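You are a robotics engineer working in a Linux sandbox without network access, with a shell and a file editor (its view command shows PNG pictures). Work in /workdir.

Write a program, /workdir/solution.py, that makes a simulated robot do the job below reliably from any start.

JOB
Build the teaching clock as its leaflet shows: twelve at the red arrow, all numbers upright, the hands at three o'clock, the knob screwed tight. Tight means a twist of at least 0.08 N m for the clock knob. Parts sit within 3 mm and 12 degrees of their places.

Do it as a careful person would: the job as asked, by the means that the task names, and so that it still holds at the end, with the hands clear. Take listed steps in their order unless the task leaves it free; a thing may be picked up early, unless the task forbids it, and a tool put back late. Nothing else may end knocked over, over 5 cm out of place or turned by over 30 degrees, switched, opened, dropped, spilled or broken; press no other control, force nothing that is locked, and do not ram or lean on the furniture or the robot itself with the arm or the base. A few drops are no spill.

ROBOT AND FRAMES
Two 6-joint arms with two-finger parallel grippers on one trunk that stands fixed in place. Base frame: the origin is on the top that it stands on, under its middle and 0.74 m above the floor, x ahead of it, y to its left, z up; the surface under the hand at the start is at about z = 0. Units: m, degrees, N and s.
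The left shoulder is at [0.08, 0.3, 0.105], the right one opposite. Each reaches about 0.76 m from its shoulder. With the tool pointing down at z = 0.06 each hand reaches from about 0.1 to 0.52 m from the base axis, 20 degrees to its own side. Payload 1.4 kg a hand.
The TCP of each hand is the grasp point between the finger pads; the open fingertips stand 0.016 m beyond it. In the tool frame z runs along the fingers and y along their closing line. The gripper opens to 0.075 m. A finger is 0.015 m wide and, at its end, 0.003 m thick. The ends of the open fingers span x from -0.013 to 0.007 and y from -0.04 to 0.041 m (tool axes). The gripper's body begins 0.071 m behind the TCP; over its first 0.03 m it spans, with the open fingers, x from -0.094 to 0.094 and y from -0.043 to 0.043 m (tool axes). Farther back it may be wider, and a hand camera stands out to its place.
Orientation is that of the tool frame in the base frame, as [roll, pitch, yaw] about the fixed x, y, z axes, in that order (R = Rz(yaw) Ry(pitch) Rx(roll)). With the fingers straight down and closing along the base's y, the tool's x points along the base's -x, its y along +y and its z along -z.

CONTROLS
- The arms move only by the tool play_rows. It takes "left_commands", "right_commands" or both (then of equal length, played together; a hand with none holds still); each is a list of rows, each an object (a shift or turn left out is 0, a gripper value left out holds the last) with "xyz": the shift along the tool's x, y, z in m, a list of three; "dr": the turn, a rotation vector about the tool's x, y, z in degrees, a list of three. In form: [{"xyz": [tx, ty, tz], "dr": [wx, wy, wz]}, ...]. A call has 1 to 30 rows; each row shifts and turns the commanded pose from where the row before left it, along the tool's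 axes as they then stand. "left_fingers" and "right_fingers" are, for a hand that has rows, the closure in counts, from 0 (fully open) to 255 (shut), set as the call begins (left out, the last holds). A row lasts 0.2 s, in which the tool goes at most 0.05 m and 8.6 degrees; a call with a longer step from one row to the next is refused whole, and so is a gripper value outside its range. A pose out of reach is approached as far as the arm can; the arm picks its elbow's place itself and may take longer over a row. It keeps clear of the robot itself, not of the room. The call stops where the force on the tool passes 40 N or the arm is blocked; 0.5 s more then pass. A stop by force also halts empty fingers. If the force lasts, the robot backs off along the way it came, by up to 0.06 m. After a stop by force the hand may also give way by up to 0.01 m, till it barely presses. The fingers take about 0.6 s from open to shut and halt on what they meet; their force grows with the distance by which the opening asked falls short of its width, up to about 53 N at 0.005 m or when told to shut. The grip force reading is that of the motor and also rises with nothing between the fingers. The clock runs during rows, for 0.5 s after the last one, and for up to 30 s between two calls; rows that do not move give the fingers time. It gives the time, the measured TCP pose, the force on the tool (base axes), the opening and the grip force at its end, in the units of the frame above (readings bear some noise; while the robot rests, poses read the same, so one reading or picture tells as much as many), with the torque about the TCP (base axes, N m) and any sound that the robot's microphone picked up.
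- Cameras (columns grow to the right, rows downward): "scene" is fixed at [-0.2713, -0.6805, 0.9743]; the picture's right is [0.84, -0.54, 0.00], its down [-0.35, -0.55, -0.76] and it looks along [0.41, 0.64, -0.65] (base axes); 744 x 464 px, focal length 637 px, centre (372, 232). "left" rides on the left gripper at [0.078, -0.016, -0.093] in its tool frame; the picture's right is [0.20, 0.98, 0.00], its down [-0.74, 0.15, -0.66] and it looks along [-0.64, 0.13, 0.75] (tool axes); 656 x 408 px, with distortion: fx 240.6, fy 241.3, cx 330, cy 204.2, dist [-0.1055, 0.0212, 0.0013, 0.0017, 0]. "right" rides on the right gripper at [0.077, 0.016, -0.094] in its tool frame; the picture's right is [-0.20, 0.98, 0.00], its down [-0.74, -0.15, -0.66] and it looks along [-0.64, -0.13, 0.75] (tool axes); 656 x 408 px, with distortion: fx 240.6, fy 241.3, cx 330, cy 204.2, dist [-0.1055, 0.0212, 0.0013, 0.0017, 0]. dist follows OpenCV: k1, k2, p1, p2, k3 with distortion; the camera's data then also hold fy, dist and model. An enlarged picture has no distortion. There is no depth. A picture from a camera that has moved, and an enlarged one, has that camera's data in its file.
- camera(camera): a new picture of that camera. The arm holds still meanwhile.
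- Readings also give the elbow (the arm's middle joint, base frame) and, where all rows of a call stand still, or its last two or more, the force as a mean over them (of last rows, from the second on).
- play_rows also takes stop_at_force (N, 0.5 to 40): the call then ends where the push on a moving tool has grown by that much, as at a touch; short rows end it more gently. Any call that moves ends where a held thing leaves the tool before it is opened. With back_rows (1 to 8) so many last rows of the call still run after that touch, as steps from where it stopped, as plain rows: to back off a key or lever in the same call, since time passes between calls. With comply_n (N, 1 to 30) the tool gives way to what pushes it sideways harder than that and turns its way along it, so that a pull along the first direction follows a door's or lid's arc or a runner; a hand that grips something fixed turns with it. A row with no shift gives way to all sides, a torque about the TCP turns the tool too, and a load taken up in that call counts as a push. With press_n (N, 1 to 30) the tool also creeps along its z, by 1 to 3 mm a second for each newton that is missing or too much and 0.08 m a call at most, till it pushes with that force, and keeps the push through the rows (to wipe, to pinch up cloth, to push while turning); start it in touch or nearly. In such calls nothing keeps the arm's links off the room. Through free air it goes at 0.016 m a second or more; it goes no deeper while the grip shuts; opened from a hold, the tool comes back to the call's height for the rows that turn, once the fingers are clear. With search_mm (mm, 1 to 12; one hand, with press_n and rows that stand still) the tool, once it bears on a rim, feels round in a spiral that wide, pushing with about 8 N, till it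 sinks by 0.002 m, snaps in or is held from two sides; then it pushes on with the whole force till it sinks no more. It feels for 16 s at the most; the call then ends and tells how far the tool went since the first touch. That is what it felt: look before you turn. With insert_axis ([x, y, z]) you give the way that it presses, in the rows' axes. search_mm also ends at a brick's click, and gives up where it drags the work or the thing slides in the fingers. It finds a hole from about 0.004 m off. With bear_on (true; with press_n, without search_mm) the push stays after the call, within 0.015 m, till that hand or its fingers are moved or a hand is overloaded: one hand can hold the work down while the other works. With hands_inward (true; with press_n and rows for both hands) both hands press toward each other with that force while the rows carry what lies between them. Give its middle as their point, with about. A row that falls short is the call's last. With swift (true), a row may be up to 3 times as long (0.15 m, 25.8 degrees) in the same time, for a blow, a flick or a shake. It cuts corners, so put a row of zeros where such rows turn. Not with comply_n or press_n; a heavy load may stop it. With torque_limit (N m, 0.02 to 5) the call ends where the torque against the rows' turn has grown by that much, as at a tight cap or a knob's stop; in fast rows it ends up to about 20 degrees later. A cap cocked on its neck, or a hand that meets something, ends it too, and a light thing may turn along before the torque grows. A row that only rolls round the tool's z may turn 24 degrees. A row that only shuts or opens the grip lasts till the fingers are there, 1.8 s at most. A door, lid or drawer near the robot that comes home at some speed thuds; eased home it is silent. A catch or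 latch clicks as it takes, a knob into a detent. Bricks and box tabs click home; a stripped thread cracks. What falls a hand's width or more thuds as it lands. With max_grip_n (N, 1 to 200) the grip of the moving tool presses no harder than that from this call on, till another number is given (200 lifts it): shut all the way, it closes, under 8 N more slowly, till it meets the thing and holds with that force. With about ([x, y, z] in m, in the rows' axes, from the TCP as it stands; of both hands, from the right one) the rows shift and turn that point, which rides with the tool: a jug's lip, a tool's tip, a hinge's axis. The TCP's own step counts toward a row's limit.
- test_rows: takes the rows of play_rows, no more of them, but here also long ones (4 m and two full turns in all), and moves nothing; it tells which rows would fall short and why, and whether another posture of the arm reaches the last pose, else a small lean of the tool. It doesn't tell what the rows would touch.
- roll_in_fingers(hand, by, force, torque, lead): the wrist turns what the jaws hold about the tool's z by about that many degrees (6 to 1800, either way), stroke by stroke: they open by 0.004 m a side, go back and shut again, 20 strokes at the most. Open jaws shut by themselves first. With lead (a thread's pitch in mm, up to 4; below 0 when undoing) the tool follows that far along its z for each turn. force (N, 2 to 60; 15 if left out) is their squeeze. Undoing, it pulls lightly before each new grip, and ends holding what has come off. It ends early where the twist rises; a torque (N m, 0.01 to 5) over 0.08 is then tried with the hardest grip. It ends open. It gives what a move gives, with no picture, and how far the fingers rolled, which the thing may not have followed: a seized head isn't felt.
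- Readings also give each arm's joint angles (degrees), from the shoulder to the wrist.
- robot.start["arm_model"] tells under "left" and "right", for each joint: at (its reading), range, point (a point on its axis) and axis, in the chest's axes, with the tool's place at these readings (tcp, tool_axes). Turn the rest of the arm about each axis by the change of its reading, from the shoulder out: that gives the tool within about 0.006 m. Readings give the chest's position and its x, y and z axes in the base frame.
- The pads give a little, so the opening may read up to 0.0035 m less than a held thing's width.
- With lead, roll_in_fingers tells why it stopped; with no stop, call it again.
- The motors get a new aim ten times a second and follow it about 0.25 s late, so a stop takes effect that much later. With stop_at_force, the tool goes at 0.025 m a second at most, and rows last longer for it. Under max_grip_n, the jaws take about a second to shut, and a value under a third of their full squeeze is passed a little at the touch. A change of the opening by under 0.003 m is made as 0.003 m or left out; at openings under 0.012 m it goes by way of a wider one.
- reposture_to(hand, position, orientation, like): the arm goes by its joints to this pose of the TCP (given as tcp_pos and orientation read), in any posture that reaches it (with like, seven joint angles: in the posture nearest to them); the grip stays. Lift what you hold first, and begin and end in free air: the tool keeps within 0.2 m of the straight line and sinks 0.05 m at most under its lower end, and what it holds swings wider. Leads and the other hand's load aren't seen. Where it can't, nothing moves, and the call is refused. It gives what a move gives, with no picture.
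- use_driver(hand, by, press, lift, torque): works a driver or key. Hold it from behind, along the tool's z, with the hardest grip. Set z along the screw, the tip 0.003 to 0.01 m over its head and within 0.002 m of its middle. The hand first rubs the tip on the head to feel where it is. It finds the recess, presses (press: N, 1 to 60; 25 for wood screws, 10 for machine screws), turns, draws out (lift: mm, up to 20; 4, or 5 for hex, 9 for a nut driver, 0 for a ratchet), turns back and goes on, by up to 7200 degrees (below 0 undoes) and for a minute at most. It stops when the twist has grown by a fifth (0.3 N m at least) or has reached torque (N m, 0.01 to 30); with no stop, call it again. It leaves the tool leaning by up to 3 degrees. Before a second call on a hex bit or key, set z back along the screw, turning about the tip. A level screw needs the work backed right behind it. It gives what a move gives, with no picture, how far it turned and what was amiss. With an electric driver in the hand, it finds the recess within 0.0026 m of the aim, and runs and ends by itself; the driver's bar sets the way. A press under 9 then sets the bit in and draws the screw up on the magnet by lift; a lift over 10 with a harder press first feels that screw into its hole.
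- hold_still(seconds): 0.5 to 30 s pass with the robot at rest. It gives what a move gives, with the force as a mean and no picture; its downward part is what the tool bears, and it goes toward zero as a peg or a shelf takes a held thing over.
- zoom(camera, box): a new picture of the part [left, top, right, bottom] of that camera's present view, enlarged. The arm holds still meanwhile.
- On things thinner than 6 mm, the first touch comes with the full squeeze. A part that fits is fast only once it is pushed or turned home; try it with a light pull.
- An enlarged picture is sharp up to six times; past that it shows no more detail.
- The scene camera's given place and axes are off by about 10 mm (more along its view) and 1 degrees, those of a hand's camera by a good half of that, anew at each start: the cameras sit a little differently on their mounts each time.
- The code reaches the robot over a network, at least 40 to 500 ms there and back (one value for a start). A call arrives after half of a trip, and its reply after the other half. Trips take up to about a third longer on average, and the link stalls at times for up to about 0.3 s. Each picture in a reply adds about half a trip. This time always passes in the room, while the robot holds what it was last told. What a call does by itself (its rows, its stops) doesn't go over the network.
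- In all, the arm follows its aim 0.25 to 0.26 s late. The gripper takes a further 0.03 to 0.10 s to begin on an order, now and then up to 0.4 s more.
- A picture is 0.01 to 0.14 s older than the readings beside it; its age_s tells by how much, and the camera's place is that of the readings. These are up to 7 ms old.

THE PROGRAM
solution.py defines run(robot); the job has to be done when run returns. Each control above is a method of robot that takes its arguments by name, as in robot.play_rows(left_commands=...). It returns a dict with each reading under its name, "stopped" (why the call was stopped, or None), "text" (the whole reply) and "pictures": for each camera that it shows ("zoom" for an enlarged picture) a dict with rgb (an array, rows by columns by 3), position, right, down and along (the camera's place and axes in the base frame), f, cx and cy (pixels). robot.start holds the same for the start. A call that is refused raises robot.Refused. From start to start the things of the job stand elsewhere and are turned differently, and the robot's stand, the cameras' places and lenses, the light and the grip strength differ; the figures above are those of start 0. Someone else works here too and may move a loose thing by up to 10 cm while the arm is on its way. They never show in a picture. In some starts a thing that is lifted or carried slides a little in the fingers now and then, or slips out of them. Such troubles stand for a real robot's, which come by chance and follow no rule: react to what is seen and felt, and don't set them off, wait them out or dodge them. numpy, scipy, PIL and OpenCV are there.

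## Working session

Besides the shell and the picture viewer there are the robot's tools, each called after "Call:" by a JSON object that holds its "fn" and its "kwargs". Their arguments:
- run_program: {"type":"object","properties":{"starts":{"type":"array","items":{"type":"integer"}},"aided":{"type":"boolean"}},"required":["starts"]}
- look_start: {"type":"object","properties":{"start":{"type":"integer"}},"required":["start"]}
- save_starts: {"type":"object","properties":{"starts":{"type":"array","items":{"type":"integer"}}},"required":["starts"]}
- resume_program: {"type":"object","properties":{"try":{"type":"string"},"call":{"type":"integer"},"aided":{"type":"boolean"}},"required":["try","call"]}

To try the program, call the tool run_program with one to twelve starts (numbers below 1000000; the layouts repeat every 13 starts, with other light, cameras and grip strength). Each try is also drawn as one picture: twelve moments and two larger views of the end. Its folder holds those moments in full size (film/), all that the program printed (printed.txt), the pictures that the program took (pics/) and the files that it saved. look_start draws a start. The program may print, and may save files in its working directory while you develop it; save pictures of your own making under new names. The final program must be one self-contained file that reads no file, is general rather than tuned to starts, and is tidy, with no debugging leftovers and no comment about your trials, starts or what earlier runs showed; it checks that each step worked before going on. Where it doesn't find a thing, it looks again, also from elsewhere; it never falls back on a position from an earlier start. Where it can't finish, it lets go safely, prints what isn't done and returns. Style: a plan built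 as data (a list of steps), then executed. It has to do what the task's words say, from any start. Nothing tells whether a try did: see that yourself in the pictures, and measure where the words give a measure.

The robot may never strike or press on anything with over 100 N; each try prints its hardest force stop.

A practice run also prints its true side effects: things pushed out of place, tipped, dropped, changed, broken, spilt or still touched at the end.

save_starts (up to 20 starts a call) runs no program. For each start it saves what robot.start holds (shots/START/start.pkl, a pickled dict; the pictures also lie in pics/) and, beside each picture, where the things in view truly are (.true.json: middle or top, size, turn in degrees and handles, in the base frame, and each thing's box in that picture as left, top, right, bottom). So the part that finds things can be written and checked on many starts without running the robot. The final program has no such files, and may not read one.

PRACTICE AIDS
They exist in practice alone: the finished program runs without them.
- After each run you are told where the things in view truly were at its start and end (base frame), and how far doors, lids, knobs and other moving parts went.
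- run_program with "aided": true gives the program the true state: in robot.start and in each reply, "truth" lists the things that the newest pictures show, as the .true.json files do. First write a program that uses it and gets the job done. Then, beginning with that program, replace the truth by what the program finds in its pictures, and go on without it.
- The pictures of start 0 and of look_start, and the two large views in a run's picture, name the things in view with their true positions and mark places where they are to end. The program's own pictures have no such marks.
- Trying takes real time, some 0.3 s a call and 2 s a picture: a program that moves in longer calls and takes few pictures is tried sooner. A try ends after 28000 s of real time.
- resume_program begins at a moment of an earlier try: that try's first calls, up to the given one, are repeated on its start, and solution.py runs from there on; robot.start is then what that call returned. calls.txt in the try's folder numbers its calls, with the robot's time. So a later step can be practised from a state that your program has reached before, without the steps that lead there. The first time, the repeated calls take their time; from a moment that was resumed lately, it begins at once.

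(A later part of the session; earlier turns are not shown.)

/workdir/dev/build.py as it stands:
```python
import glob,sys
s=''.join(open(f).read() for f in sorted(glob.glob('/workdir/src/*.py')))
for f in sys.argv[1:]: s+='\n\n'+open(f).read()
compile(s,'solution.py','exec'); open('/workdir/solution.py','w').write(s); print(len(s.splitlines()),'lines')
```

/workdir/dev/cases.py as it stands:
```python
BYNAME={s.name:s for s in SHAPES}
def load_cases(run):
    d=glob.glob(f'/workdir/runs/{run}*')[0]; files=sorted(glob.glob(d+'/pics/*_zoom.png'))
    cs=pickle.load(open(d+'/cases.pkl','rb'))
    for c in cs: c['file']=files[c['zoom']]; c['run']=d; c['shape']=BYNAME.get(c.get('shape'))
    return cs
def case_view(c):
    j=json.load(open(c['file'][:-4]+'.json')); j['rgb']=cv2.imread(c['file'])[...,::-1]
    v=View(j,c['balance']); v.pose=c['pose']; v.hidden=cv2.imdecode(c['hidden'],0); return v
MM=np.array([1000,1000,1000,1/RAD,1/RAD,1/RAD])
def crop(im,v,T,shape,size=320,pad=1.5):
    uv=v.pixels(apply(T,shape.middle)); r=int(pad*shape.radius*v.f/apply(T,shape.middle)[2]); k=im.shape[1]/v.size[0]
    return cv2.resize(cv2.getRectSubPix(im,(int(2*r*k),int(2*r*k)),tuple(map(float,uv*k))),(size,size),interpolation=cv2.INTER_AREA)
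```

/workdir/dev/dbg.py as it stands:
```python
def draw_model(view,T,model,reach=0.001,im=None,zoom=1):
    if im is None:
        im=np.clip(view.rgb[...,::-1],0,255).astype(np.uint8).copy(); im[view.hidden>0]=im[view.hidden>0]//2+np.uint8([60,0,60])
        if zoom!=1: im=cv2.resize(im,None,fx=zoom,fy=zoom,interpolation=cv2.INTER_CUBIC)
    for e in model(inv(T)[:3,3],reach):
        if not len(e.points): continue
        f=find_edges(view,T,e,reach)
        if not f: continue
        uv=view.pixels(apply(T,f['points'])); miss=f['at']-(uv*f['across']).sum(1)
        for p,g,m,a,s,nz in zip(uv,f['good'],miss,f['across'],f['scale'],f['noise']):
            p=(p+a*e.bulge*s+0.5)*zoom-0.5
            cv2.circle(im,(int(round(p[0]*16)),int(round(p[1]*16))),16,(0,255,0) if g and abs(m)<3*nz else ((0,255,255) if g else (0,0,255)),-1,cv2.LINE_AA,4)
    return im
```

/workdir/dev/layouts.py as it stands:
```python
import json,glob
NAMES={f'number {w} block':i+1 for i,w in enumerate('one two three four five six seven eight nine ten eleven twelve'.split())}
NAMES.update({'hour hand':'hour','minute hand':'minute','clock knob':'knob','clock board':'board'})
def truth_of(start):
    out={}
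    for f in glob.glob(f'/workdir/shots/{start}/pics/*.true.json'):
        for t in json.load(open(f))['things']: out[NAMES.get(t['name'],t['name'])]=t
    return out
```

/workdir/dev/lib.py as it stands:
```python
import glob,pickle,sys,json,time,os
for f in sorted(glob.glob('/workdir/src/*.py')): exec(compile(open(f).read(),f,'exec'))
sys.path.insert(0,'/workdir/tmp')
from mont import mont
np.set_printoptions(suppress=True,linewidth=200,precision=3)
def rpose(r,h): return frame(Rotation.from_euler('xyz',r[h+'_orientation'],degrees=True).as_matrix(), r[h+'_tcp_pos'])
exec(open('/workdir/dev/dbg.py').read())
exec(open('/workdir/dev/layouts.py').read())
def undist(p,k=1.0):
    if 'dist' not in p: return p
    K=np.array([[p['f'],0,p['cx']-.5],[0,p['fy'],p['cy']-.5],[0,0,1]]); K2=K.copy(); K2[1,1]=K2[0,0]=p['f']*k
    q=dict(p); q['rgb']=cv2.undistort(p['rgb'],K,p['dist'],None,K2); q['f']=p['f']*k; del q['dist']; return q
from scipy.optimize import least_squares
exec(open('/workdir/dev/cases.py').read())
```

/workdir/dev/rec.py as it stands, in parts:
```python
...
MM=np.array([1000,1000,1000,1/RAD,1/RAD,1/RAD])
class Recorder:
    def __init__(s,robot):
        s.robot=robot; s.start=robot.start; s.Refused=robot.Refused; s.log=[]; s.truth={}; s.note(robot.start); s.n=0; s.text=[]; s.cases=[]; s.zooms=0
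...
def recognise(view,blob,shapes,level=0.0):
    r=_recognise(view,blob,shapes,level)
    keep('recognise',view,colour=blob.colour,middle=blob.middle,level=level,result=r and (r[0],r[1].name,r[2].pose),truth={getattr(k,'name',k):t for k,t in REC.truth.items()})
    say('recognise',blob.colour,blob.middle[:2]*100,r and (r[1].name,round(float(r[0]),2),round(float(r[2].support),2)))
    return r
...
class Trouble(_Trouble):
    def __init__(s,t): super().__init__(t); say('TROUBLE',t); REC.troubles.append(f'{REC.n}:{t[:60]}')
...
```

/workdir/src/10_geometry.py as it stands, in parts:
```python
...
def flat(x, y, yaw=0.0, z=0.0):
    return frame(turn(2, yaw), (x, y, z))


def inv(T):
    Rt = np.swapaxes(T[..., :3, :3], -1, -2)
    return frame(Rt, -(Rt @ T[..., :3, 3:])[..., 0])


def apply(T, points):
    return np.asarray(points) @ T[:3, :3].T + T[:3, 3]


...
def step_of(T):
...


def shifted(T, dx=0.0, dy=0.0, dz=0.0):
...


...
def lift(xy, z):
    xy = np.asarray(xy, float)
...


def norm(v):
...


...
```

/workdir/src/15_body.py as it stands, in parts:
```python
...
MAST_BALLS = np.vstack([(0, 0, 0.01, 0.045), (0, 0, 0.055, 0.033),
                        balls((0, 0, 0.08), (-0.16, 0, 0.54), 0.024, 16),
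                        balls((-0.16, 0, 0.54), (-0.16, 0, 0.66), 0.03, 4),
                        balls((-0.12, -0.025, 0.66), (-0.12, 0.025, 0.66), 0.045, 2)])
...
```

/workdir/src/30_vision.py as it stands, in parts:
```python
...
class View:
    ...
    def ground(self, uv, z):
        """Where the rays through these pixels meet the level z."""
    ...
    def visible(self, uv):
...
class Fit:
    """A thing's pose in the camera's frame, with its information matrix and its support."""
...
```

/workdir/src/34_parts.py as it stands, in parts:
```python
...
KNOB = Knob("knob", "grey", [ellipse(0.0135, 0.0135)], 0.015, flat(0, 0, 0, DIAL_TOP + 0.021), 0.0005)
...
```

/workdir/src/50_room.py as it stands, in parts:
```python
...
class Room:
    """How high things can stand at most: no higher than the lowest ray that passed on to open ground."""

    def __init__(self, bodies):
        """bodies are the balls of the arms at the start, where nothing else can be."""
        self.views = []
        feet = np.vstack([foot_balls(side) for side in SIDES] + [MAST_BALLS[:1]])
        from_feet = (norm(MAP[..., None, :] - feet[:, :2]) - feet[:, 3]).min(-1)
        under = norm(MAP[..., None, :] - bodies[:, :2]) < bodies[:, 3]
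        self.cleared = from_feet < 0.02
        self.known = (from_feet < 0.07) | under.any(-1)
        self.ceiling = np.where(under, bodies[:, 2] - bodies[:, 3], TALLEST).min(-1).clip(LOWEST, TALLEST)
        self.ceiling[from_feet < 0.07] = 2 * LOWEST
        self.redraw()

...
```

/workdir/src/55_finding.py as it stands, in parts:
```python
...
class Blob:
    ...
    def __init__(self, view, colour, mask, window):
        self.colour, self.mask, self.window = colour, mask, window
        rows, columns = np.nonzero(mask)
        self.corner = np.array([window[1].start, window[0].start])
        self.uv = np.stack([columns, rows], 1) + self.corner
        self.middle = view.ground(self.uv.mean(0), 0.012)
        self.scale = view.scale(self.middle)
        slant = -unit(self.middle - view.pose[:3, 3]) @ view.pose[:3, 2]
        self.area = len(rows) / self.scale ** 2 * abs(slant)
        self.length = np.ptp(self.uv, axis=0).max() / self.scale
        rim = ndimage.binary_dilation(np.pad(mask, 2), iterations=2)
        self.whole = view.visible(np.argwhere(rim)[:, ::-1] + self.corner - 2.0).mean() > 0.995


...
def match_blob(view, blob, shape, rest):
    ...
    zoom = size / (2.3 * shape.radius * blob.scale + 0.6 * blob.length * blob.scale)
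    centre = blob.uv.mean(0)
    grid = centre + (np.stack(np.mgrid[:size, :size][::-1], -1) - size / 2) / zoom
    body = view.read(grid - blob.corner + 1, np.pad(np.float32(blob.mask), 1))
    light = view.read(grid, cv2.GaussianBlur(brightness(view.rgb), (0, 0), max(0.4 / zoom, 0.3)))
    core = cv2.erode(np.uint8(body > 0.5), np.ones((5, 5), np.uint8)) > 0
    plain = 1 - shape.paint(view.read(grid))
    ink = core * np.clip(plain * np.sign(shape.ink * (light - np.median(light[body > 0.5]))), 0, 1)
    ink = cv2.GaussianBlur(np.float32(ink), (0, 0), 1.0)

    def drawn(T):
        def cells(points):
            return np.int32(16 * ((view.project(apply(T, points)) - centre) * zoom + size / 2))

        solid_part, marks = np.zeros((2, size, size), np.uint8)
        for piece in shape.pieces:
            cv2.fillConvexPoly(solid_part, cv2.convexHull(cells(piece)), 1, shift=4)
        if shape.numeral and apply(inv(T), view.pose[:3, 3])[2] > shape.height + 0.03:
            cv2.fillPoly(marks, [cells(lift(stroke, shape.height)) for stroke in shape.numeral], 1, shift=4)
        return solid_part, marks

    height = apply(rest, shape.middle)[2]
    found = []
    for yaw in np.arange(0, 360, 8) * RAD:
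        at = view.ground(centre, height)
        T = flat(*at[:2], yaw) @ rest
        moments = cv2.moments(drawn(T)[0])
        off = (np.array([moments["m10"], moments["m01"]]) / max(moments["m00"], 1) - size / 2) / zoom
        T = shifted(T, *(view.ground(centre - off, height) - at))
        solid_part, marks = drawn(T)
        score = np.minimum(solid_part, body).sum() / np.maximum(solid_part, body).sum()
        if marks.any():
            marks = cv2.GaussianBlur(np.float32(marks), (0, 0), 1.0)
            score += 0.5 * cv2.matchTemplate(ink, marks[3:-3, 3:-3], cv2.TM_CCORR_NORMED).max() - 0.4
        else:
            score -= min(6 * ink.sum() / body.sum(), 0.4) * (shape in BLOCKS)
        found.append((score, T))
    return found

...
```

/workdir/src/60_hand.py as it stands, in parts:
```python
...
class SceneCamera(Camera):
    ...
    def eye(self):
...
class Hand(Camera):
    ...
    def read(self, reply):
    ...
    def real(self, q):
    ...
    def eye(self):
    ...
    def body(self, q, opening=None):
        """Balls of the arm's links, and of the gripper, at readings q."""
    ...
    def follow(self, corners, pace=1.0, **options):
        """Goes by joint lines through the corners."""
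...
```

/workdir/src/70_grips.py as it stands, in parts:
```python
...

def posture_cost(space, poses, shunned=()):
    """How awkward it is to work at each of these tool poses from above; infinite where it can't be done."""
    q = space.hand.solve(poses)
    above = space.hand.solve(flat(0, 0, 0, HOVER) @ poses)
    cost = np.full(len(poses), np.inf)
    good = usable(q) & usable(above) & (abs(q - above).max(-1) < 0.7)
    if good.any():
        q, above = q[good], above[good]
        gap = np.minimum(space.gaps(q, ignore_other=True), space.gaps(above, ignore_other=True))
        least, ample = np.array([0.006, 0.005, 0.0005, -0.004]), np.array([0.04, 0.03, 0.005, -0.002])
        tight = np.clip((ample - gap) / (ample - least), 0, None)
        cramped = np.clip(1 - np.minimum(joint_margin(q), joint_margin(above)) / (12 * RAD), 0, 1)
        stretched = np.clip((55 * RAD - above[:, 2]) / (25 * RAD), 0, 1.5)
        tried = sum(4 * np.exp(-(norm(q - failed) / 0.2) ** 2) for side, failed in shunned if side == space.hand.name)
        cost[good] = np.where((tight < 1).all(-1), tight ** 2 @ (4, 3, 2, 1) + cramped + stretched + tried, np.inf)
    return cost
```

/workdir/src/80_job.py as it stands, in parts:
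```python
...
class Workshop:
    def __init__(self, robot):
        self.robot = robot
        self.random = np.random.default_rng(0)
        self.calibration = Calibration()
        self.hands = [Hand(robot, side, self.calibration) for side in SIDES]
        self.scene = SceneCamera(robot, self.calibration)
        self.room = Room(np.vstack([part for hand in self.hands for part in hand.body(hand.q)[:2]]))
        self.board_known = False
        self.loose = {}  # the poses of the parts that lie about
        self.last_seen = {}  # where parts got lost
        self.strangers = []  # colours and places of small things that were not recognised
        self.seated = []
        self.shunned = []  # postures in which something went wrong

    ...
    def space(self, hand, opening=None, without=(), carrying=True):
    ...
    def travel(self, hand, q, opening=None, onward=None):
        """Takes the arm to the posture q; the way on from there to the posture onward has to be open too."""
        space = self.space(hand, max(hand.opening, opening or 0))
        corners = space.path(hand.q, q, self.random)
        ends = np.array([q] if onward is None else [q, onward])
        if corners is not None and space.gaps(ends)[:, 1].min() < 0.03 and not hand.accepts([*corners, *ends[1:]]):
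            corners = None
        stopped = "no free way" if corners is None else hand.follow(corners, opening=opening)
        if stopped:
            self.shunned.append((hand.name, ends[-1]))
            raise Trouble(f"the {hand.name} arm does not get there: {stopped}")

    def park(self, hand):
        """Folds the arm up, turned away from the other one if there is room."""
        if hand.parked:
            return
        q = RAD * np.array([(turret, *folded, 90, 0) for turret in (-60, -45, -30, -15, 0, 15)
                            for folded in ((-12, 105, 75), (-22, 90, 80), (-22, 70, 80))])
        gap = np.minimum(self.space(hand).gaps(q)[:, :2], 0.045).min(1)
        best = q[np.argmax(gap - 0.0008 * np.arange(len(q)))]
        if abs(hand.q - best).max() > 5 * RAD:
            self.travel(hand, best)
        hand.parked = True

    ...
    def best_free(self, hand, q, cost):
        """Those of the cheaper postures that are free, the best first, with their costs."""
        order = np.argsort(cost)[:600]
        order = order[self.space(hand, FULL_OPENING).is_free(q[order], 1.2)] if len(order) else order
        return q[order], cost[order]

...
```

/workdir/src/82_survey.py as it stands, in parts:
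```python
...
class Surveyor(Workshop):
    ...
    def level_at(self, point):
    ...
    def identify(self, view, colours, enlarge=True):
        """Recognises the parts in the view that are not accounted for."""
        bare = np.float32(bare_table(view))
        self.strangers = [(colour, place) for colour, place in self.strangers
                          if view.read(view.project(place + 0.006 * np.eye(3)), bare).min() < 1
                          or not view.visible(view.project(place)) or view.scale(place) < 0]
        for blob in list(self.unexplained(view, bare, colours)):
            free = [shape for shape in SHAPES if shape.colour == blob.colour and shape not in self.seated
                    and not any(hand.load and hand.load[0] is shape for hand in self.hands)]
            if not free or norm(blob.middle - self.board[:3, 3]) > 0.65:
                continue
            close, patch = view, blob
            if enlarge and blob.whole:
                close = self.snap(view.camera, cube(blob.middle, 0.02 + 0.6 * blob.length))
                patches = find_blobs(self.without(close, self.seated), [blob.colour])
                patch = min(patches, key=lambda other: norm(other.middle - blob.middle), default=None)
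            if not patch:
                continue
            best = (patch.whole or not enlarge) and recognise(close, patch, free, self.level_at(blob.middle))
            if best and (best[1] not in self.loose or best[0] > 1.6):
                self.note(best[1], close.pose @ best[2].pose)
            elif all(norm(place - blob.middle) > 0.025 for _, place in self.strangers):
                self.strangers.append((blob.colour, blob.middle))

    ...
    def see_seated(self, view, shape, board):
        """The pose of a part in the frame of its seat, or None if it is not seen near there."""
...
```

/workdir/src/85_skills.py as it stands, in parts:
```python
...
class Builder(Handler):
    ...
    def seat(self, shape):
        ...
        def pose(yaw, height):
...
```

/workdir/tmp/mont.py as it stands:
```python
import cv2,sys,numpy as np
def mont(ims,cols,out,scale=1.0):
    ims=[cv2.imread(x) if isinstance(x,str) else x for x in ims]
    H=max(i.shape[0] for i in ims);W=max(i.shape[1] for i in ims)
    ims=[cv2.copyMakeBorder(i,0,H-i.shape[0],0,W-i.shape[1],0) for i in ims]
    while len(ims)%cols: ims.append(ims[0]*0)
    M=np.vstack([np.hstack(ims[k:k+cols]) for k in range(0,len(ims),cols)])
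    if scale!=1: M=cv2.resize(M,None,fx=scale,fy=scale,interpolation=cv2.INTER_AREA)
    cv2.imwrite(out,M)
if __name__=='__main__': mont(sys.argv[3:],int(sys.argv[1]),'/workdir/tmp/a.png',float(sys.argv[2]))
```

```bash
cd /workdir; cat > dev/sub.py <<'E'
def sub(p,a,b):
    import glob
    p=glob.glob(f'/workdir/src/{p}*.py')[0] if '/' not in p else p
    s=open(p).read(); assert s.count(a)>=1,(p,a); open(p,'w').write(s.replace(a,b))
def between(p,a,b,new):
    import glob
    p=glob.glob(f'/workdir/src/{p}*.py')[0] if '/' not in p else p
    s=open(p).read(); i=s.index(a); j=s.index(b,i+1) if b else len(s); open(p,'w').write(s[:i]+new+s[j:])
E
python - <<'E'
exec(open('/workdir/dev/sub.py').read())
sub('50','''    def __init__(self, bodies):
        """bodies are the balls of the arms at the start, where nothing else can be."""''','''    def __init__(self, bodies):
        """bodies are balls within which the room is known to be free."""''')
sub('50','self.known = (from_feet < 0.07) | under.any(-1)','self.known = self.cleared | under.any(-1)')
sub('50','self.cleared = from_feet < 0.02','self.cleared = from_feet < 0.01')
sub('80','self.room = Room(np.vstack([part for hand in self.hands for part in hand.body(hand.q)[:2]]))',
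'''arms = [part for hand in self.hands for part in hand.body(hand.q)[:2]]
        self.room = Room(np.vstack([*arms, MAST_BALLS, lift(self.scene.eye[:3, 3], 0.05)]))''')
sub('80','''        stopped = "no free way" if corners is None else hand.follow(corners, opening=opening)
''','''        stopped = "no free way" if corners is None else hand.follow(corners, opening=opening)
        for _ in range(2):
            if not stopped and norm(hand.pose[:3, 3] - hand.real(q)[:3, 3]) > 0.01:
                stopped = "something holds it back" if _ else hand.follow([hand.q, q])
''')
sub('80','''        best = q[np.argmax(gap - 0.0008 * np.arange(len(q)))]''','''        best = q[np.argmax(gap - 0.0008 * np.arange(len(q)) - 0.01 * shun_cost(hand, q, self.shunned))]''')
sub('70','''        tried = sum(4 * np.exp(-(norm(q - failed) / 0.2) ** 2) for side, failed in shunned if side == space.hand.name)
''','''        tried = shun_cost(space.hand, q, shunned)
''')
sub('70','''def posture_cost(space''','''def shun_cost(hand, q, shunned):
    """A penalty for postures near those in which something went wrong."""
    return sum(4 * np.exp(-(norm(q - failed) / 0.2) ** 2) for side, failed in shunned if side == hand.name)


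def posture_cost(space''')
sub('80','''        order = np.argsort(cost)[:600]
''','''        cost = cost + shun_cost(hand, q, self.shunned)
        order = np.argsort(cost)[:600]
''')
sub('55',"self.whole = view.visible(np.argwhere(rim)[:, ::-1] + self.corner - 2.0).mean() > 0.995",
"self.shown = view.visible(np.argwhere(rim & ~np.pad(mask, 2))[:, ::-1] + self.corner - 2.0).mean()")
sub('55','''    ink = cv2.GaussianBlur(np.float32(ink), (0, 0), 1.0)

''','''    ink = cv2.GaussianBlur(np.float32(ink), (0, 0), 1.0)
    shown = view.visible(grid)

''')
sub('55',"        return solid_part, marks\n","        return solid_part * shown, marks * shown\n")
sub('55','''        at = view.ground(centre, height)
        T = flat(*at[:2], yaw) @ rest
        moments = cv2.moments(drawn(T)[0])
        off = (np.array([moments["m10"], moments["m01"]]) / max(moments["m00"], 1) - size / 2) / zoom
        T = shifted(T, *(view.ground(centre - off, height) - at))
''','''        at = view.ground(centre, height)
        T = flat(*at[:2], yaw) @ rest
        for _ in range(1 if blob.shown > 0.95 else 3):
            moments = cv2.moments(drawn(T)[0])
            off = (np.array([moments["m10"], moments["m01"]]) / max(moments["m00"], 1) - size / 2) / zoom
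            T = shifted(T, *(view.ground(centre - off, height) - at))
''')
sub('82',"if enlarge and blob.whole:","if enlarge and blob.shown > 0.6:")
sub('82','''            best = (patch.whole or not enlarge) and recognise(close, patch, free, self.level_at(blob.middle))
            if best and (best[1] not in self.loose or best[0] > 1.6):
''','''            best = patch.shown > 0.6 and recognise(close, patch, free, self.level_at(blob.middle))
            if best and (best[0] > 1.65 or (best[1] not in self.loose and (patch.shown > 0.95 or not enlarge))):
''')
E
python dev/build.py dev/rec.py
```

```text
2743 lines
```

Call:
{"fn": "run_program", "kwargs": {"starts": [0,1], "aided": true}}

```text
start 0: the program ran to its end; ended at 778 s after 495 calls; force stops 0; side effects: none; picture: runs/019_start0/film.png
truly, at the start (base frame, m): clock board middle [0.305, 0.127, 0.025], turned -93.0 degrees; number one block middle [0.469, -0.209, 0.013], turned 0.0 degrees; number two block middle [0.133, 0.547, 0.013], turned -51.0 degrees; number three block middle [0.309, -0.056, 0.013], turned 125.0 degrees; number four block middle [0.387, 0.418, 0.013], turned -154.0 degrees; number five block middle [0.155, -0.052, 0.013], turned 23.0 degrees; number six block middle [0.284, -0.121, 0.013], turned -107.0 degrees; number seven block middle [0.14, 0.257, 0.013], turned -173.0 degrees; number eight block middle [0.061, 0.101, 0.013], turned -133.0 degrees; number nine block middle [0.347, 0.33, 0.013], turned 145.0 degrees; number ten block middle [0.154, -0.137, 0.013], turned 4.0 degrees; number twelve block middle [0.239, 0.614, 0.013], turned 82.0 degrees; minute hand middle [0.332, -0.255, 0.005], turned -132.0 degrees; clock knob middle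 [0.303, 0.56, 0.008], turned 8.0 degrees; long wall middle [0.257, -0.36, 0.041], turned -90.0 degrees; long divider middle [0.215, -0.36, 0.041], turned -90.0 degrees
truly, at the end (base frame, m): clock board middle [0.305, 0.127, 0.025], turned -93.0 degrees; number one block middle [0.385, 0.076, 0.022], turned -93.0 degrees; number two block middle [0.348, 0.042, 0.022], turned -93.0 degrees; number three block middle [0.299, 0.032, 0.022], turned -93.0 degrees; number four block middle [0.253, 0.048, 0.022], turned -93.0 degrees; number five block middle [0.22, 0.085, 0.022], turned -94.0 degrees; number six block middle [0.21, 0.133, 0.022], turned -91.0 degrees; number seven block middle [0.14, 0.257, 0.013], turned -173.0 degrees; number eight block middle [0.262, 0.212, 0.022], turned -92.0 degrees; number nine block middle [0.311, 0.222, 0.022], turned -93.0 degrees; number ten block middle [0.357, 0.208, 0.022], turned -93.0 degrees; number eleven block middle [0.39, 0.17, 0.022], turned -94.0 degrees; number twelve block middle [0.399, 0.123, 0.022], turned -93.0 degrees; hour hand middle [0.304, 0.112, 0.024], turned 178.0 degrees; minute hand middle [0.332, 0.125, 0.033], turned -95.0 degrees; clock knob middle [0.305, 0.127, 0.048], turned -136.0 degrees
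Not done: put the block 7 in its place (the block 7 is out of reach)
495 calls 210 pics 39 cpu; ['220:the block 7 is out of reach', '224:the block 7 is out of reach', '227:the block 7 is out of reach', '230:the block 7 is out of reach', '233:the block 7 is out of reach', '330:the block 7 is out of reach', '333:the block 7 is out of reach', '336:the block 7 is out of reach', '339:the block 7 is out of reach', '342:the block 7 is out of reach']

start 1: the program ran to its end; ended at 831 s after 491 calls; force stops 0; side effects: none; picture: runs/019_start1/film.png
truly, at the start (base frame, m): clock board middle [0.373, 0.177, 0.025], turned -92.0 degrees; number one block middle [0.072, -0.101, 0.013], turned -115.0 degrees; number two block middle [0.103, 0.185, 0.013], turned 179.0 degrees; number three block middle [0.43, -0.168, 0.013], turned -129.0 degrees; number four block middle [0.193, 0.573, 0.013], turned 125.0 degrees; number five block middle [0.167, -0.028, 0.013], turned -91.0 degrees; number six block middle [0.351, -0.006, 0.013], turned -11.0 degrees; number seven block middle [0.362, 0.621, 0.013], turned -97.0 degrees; number eight block middle [0.127, 0.063, 0.013], turned 167.0 degrees; number nine block middle [0.378, 0.384, 0.013], turned -2.0 degrees; number ten block middle [0.433, -0.018, 0.013], turned 142.0 degrees; number eleven block middle [0.203, 0.425, 0.013], turned -78.0 degrees; number twelve block middle [0.173, 0.489, 0.013], turned 24.0 degrees; hour hand middle [0.135, 0.418, 0.005], turned -153.0 degrees; minute hand middle [0.27, -0.136, 0.005], turned -64.0 degrees; clock knob middle [0.325, 0.497, 0.008], turned 32.0 degrees
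truly, at the end (base frame, m): clock board middle [0.374, 0.179, 0.025], turned -93.0 degrees; number one block middle [0.453, 0.126, 0.022], turned -95.0 degrees; number two block middle [0.416, 0.094, 0.022], turned -92.0 degrees; number three block middle [0.368, 0.084, 0.022], turned -93.0 degrees; number four block middle [0.321, 0.099, 0.022], turned -93.0 degrees; number five block middle [0.289, 0.135, 0.022], turned -93.0 degrees; number six block middle [0.278, 0.184, 0.022], turned -93.0 degrees; number seven block middle [0.294, 0.231, 0.022], turned -93.0 degrees; number eight block middle [0.331, 0.263, 0.022], turned -93.0 degrees; number nine block middle [0.379, 0.274, 0.022], turned -94.0 degrees; number ten block middle [0.426, 0.258, 0.022], turned -93.0 degrees; number eleven block middle [0.458, 0.221, 0.022], turned -93.0 degrees; number twelve block middle [0.468, 0.173, 0.022], turned -93.0 degrees; hour hand middle [0.372, 0.163, 0.024], turned 177.0 degrees; minute hand middle [0.4, 0.176, 0.033], turned -96.0 degrees; clock knob middle [0.374, 0.179, 0.048], turned -96.0 degrees
491 calls 194 pics 36 cpu; ['486:the knob does not come down tight']
```

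```bash
cd /workdir; awk '/STEP screw/{f=1} f' runs/019_start1/trace.txt | grep -vE "see_board|glide" | cut -c1-170; echo; awk '/STEP screw/{f=1} f' runs/019_start0/trace.txt | grep -vE "see_board|glide" | cut -c1-170
```

```text
[380] STEP screw the knob tight clock 584.0 cpu 33.02
[380] plan_strokes left 0.0 -205.0 -365.0
[381] follow left 2 q [13. 17. 94. 69. 89. 79.] miss [-0.3 -0.3 -0.6]
[382] see_seated knob [-0.6  0.2  2.3  0.   0.   0. ]
[386] orbit -160.0 {'torque_limit': 0.1} [0.01, 0.06, 0.07]
[388] orbit 159.79 {} [-0.01, -0.01, -0.04]
[389] see_seated knob [ 0.3  0.   3.8 -0.1  0.   0. ]
[393] orbit -160.0 {'torque_limit': 0.1} [-0.03, 0.29, 0.04]
[395] orbit 159.85 {} [-0.05, 0.0, -0.06]
[396] see_seated knob [-0.1 -0.3  2.4  0.   0.  -0. ]
[400] orbit -160.0 {'torque_limit': 0.1} [-0.02, -0.09, 0.04]
[402] orbit 159.61 {} [0.0, -0.01, -0.05]
[403] see_seated knob [0.5 0.1 3.1 0.  0.  0. ]
[407] orbit -160.0 {'torque_limit': 0.1} [-0.09, 0.05, 0.08]
[409] orbit 159.64 {} [-0.04, -0.02, 0.0]
[410] see_seated knob [ 0.9 -0.1  3.4  0.1 -0.   0. ]
[414] orbit -160.0 {'torque_limit': 0.1} [-0.02, -0.06, 0.01]
[416] orbit 159.67 {} [0.03, 0.05, -0.04]
[417] see_seated knob [ 0.7 -0.3  2.6 -0.1  0.1 -0. ]
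[421] orbit -160.0 {'torque_limit': 0.1} [0.0, 0.19, -0.02]
[423] orbit 159.47 {} [0.03, -0.03, -0.05]
[424] see_seated knob [ 1.  -0.3  2.8 -0.   0.1 -0. ]
[427] STOPPED stopped in row 24 (left hand): the torque grew by the amount asked; the commanded pose is now the measured one
[427] orbit -160.0 {'torque_limit': 0.1} [-0.11, 0.05, -0.04]
[429] see_seated knob [ 0.3 -0.  -0.1 -0.1 -0.1  0. ]
[432] STOPPED stopped in row 7 (left hand): the torque grew by the amount asked; the commanded pose is now the measured one
[432] orbit -40.52 {'torque_limit': 0.15} [-0.08, 0.03, -0.11]
[434] orbit 127.92 {} [0.01, 0.06, -0.07]
[435] see_seated knob [ 0.5 -0.2  1.5 -0.1  0.1 -0. ]
[438] STOPPED stopped in row 3 (left hand): the torque grew by the amount asked; the commanded pose is now the measured one
[438] orbit -45.0 {'torque_limit': 0.15} [-0.01, 0.0, -0.06]
[440] see_seated knob [ 0.7 -0.1  1.8  0.   0.  -0. ]
[443] STOPPED stopped in row 3 (left hand): the torque grew by the amount asked; the commanded pose is now the measured one
[443] orbit -45.0 {'torque_limit': 0.15} [0.03, -0.01, -0.08]
[445] see_seated knob [ 0.4  0.1  1.3  0.  -0.1 -0. ]
[446] STEP set the hands to three o'clock clock 753.6 cpu 34.29
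[447] follow left 2 q [ -4. -18. 132.  39.  61. 103.] miss [-0.6  0.5 -0.4]
[448] see_seated hour hand [ 0.   0.8  0.2 -3.8  0.  -0.6]
[448] see_seated minute hand [-0.1  0.5  0.3 -2.4  0.2 -7.4]
[449] follow left 3 q [19. 24. 84. 62. 91. 12.] miss [-1.4 -0.5  1.3]
[453] orbit 7.35 {} [-0.05, -0.04, -0.04]
[455] plan_strokes left 0.0 -205.0 -365.0
[456] follow left 3 q [13. 17. 94. 69. 89. 77.] miss [ 0.1  0.1 -0.8]
[457] see_seated knob [-0.2 -0.1 -0.  -0.1  0.   0. ]
[460] STOPPED stopped in row 3 (left hand): the torque grew by the amount asked; the commanded pose is now the measured one
[460] orbit -160.0 {'torque_limit': 0.1} [0.01, 0.04, -0.15]
[462] see_seated knob [ 0.7  0.   1.9  0.1 -0.   0. ]
[465] STOPPED stopped in row 3 (left hand): the torque grew by the amount asked; the commanded pose is now the measured one
[465] orbit -45.0 {'torque_limit': 0.15} [-0.02, -0.03, -0.11]
[467] see_seated knob [ 0.6 -0.2  1.7 -0.1  0.  -0. ]
[470] STOPPED stopped in row 3 (left hand): the torque grew by the amount asked; the commanded pose is now the measured one
[470] orbit -45.0 {'torque_limit': 0.15} [0.02, 0.03, -0.08]
[472] see_seated knob [ 0.8 -0.3  2.1 -0.1  0.1 -0. ]
[475] STOPPED stopped in row 3 (left hand): the torque grew by the amount asked; the commanded pose is now the measured one
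[475] orbit -45.0 {'torque_limit': 0.15} [-0.02, 0.08, -0.11]
[477] see_seated knob [ 0.9 -0.1  2.2  0.  -0.  -0. ]
[480] STOPPED stopped in row 3 (left hand): the torque grew by the amount asked; the commanded pose is now the measured one
[480] orbit -45.0 {'torque_limit': 0.15} [0.01, -0.02, -0.08]
[482] see_seated knob [ 0.8 -0.2  2.4 -0.1  0.1  0. ]
[485] STOPPED stopped in row 3 (left hand): the torque grew by the amount asked; the commanded pose is now the measured one
[485] orbit -45.0 {'torque_limit': 0.15} [0.01, -0.02, -0.11]
[486] TROUBLE the knob does not come down tight
[489] follow left 2 q [ 36.  10.  91.  81. 105. -88.] miss [ 0.1  0.1 -0.2]
[490] see_seated hour hand [ 0.5  1.1  0.5 -5.8  0.2  0.6]
[490] see_seated minute hand [ 0.2  1.1  0.4 -5.5  0.1 -3.9]
[490] STEP take the hands clear clock 824.2 cpu 35.95
[491] follow left 2 q [-60. -12. 105.  75.  91.   0.] miss [ 0.6  0.1 -0.6]

[398] STEP screw the knob tight clock 562.7 cpu 35.84
[398] plan_strokes left 0.0 -225.0 -385.0
[399] follow left 2 q [ 28.   8. 105.  65.  89.  70.] miss [ 0.7 -1.  -0. ]
[400] see_seated knob [-0.3 -0.2  3.  -0.  -0.   0. ]
[404] orbit -160.0 {'torque_limit': 0.1} [0.05, 0.0, 0.08]
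[406] orbit 159.24 {} [0.0, -0.02, 0.03]
[407] see_seated knob [-0.3  0.5  2.   0.  -0.  -0. ]
[411] orbit -160.0 {'torque_limit': 0.1} [-0.1, -0.15, 0.07]
[413] orbit 159.55 {} [0.0, 0.02, -0.01]
[414] see_seated knob [-0.3  0.5  1.5  0.1 -0.1  0. ]
[418] orbit -160.0 {'torque_limit': 0.1} [0.17, 0.14, 0.06]
[420] orbit 159.37 {} [-0.03, 0.01, -0.04]
[421] see_seated knob [ 0.1  0.1  2.  -0.  -0.1  0. ]
[425] orbit -160.0 {'torque_limit': 0.1} [-0.03, 0.1, 0.1]
[427] orbit 159.19 {} [0.05, 0.04, -0.05]
[428] see_seated knob [ 0.   0.6  1.2  0.  -0.   0. ]
[432] orbit -160.0 {'torque_limit': 0.1} [0.03, -0.06, 0.07]
[434] orbit 159.36 {} [0.08, 0.06, -0.06]
[435] see_seated knob [-0.1  0.1  1.   0.  -0.  -0. ]
[439] orbit -160.0 {'torque_limit': 0.1} [0.06, 0.0, 0.12]
[441] orbit 159.62 {} [0.02, 0.02, -0.08]
[442] see_seated knob [-0.   0.3  0.4 -0.  -0.1  0. ]
[445] STOPPED stopped in row 26 (left hand): the torque grew by the amount asked; the commanded pose is now the measured one
[445] orbit -160.0 {'torque_limit': 0.1} [0.02, 0.01, -0.01]
[447] orbit 127.72 {} [0.01, 0.03, -0.05]
[448] see_seated knob [-0.1  0.6 -0.5  0.  -0.   0. ]
[451] STOPPED stopped in row 10 (left hand): the torque grew by the amount asked; the commanded pose is now the measured one
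[451] orbit -45.0 {'torque_limit': 0.15} [-0.06, -0.02, -0.12]
[453] see_seated knob [ 0.1  0.1  0.4  0.  -0.1 -0. ]
[456] STOPPED stopped in row 3 (left hand): the torque grew by the amount asked; the commanded pose is now the measured one
[456] orbit -45.0 {'torque_limit': 0.15} [-0.02, 0.09, -0.06]
[458] see_seated knob [ 0.7 -0.7  2.2  0.1 -0.   0. ]
[461] STOPPED stopped in row 3 (left hand): the torque grew by the amount asked; the commanded pose is now the measured one
[461] orbit -45.0 {'torque_limit': 0.15} [0.09, 0.02, -0.07]
[463] see_seated knob [ 0.4 -0.3  1.2  0.  -0.1  0. ]
[464] STEP set the hands to three o'clock clock 721.2 cpu 37.15
[465] follow left 2 q [  4.  -2. 111.  58.  61.  92.] miss [-2.3 -0.5 -1.5]
[466] see_seated hour hand [ 0.   0.2  0.  -7.3  0.2 -1.4]
[466] see_seated minute hand [-0.1  0.6  0.  -3.9  0.2 -8.7]
[467] follow left 2 q [31. 22. 87. 67. 89. 19.] miss [-0.4 -1.1  0. ]
[471] orbit 8.69 {} [0.05, 0.02, -0.04]
[473] plan_strokes left 0.0 -225.0 -385.0
[474] follow left 3 q [ 28.   7. 105.  65.  90.  70.] miss [-1.1 -0.7  1.2]
[475] see_seated knob [-0.2  0.6 -0.8 -0.  -0.   0. ]
[478] STOPPED stopped in row 4 (left hand): the torque grew by the amount asked; the commanded pose is now the measured one
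[478] orbit -160.0 {'torque_limit': 0.1} [0.0, 0.12, -0.13]
[480] see_seated knob [ 0.3 -0.1  0.8  0.  -0.1  0. ]
[483] STOPPED stopped in row 3 (left hand): the torque grew by the amount asked; the commanded pose is now the measured one
[483] orbit -45.0 {'torque_limit': 0.15} [-0.05, -0.01, -0.14]
[485] see_seated knob [ 0.2  0.1  0.4  0.  -0.1  0. ]
[488] STOPPED stopped in row 3 (left hand): the torque grew by the amount asked; the commanded pose is now the measured one
[488] orbit -45.0 {'torque_limit': 0.15} [0.0, 0.04, -0.13]
[490] see_seated knob [ 0.3 -0.4  1.4 -0.   0.   0. ]
[492] follow left 3 q [ 78.  -1. 123.  65. 133. -90.] miss [ 0.4  0.6 -0.5]
[493] see_seated hour hand [-0.2  0.5  0.2 -3.9 -0.   0.9]
[493] see_seated minute hand [ 0.2  0.5  0.2 -2.2  0.1 -1.8]
[493] STEP take the hands clear clock 769.7 cpu 38.64
[495] follow left 2 q [-60. -12. 106.  75.  90.  -1.] miss [-2.1 -0.7 -1.6]
```

View /workdir/runs/019_start1/film.png

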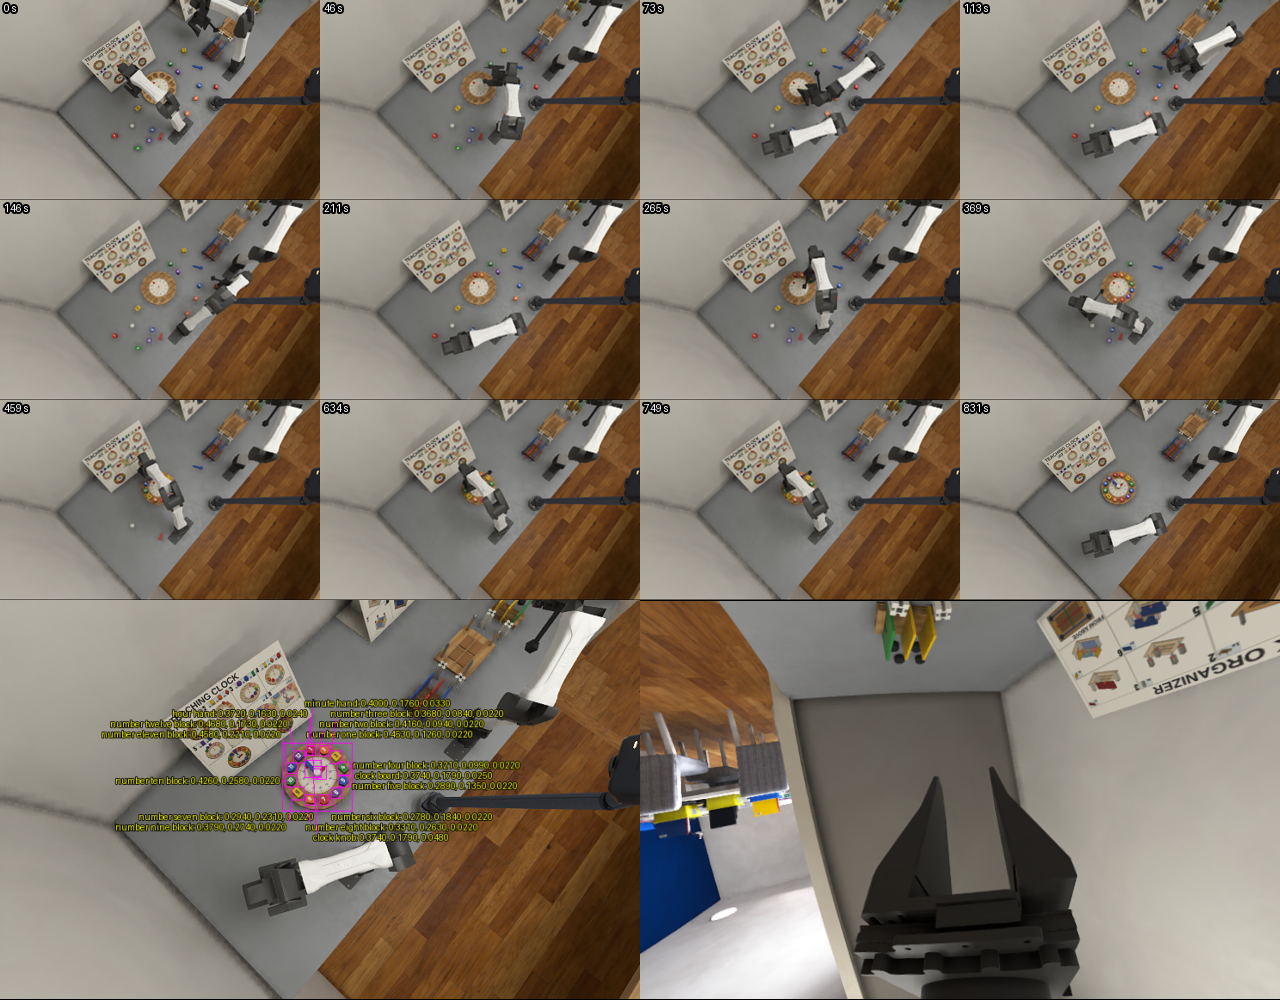

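```bash
cd /workdir; cat > tmp/k1.py <<'E'
exec(open('/workdir/dev/lib.py').read())
cs=[c for c in load_cases('019_start1') if c['kind']=='seated' and c['shape'] is KNOB]
class R: pass
r=R(); r.start=pickle.load(open('shots/1/start.pkl','rb')); w=Builder(r)
ims=[]
for c in cs:
    v=case_view(c); B=Fit(c['board'],0,0,0,0)
    o=w.see_seated(v,KNOB,B); print(c['n'],step_of(o)*MM, apply(inv(c['board']),np.zeros(3))*1000, step_of(v.pose@c['board'])*MM)
    if c['n'] in (382,389,396,429,435,457,462,477):
        T=c['board']@KNOB.seat@o; ims.append(crop(draw_model(v,T,KNOB.model,zoom=2),v,T,KNOB,380,1.8))
mont(ims,4,'tmp/a.png')
E
python tmp/k1.py
```

```text
380 [ 0.002 -0.31   3.907  0.09  -0.063  0.02 ] [-23.67  -76.855 186.187] [374.31  181.804   0.172   0.015   0.036 -91.532]
382 [-0.554  0.202  2.316  0.028  0.014  0.002] [ 79.108 -18.842 174.783] [374.605 182.614  -0.07    0.078  -0.013 -91.376]
389 [ 0.301  0.025  3.776 -0.059  0.027  0.006] [ 77.445 -18.225 151.102] [374.473 182.544   0.121   0.1     0.013 -91.415]
396 [-0.146 -0.268  2.422  0.026  0.006 -0.006] [ 77.703 -19.123 153.456] [374.682 183.057  -0.026   0.107   0.039 -91.369]
403 [0.453 0.124 3.098 0.023 0.004 0.006] [ 76.768 -18.572 152.03 ] [374.558 182.318  -0.14    0.085  -0.011 -91.44 ]
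410 [ 0.857 -0.129  3.35   0.083 -0.007  0.007] [ 76.774 -18.443 152.566] [374.775 182.858   0.139   0.091  -0.005 -91.402]
417 [ 0.714 -0.27   2.608 -0.105  0.078 -0.009] [ 76.751 -18.719 152.53 ] [374.495 182.688   0.391   0.116   0.003 -91.403]
424 [ 0.995 -0.259  2.794 -0.035  0.056 -0.012] [ 76.377 -17.93  152.258] [374.65  182.994   0.089   0.049  -0.045 -91.403]
429 [ 0.308 -0.019 -0.086 -0.094 -0.071  0.007] [-52.832 -59.001 152.475] [374.03  181.622   0.024   0.012   0.026 -91.558]
435 [ 0.523 -0.151  1.51  -0.055  0.058 -0.014] [ 78.164 -18.13  150.868] [374.482 182.391   0.246   0.127  -0.024 -91.482]
440 [ 0.696 -0.112  1.828  0.021  0.032 -0.017] [ 78.472 -18.071 151.262] [374.896 182.937   0.141   0.094  -0.031 -92.375]
445 [ 0.399  0.127  1.327  0.044 -0.056 -0.001] [ 77.948 -18.291 152.16 ] [374.999 183.452   0.07    0.103  -0.012 -92.615]
457 [-0.208 -0.111 -0.045 -0.07   0.048  0.001] [ 78.141 -18.34  174.592] [375.235 184.047  -0.131  -0.007  -0.01  -92.469]
462 [ 0.687  0.047  1.868  0.052 -0.009  0.004] [ 76.099 -20.202 151.072] [375.026 183.67    0.031   0.085   0.005 -92.528]
467 [ 0.645 -0.217  1.728 -0.053  0.036 -0.002] [ 76.25  -19.799 151.971] [374.837 182.951   0.113   0.068  -0.019 -92.672]
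472 [ 0.773 -0.304  2.14  -0.096  0.064 -0.012] [ 76.275 -21.388 152.521] [374.81  183.105   0.101   0.097   0.029 -92.67 ]
477 [ 0.86  -0.095  2.211  0.023 -0.008 -0.013] [ 75.752 -22.332 152.506] [375.107 183.355  -0.108   0.093  -0.009 -92.607]
482 [ 0.796 -0.244  2.355 -0.051  0.064  0.002] [ 75.068 -24.647 152.55 ] [374.995 182.695   0.225   0.073  -0.006 -92.709]
```

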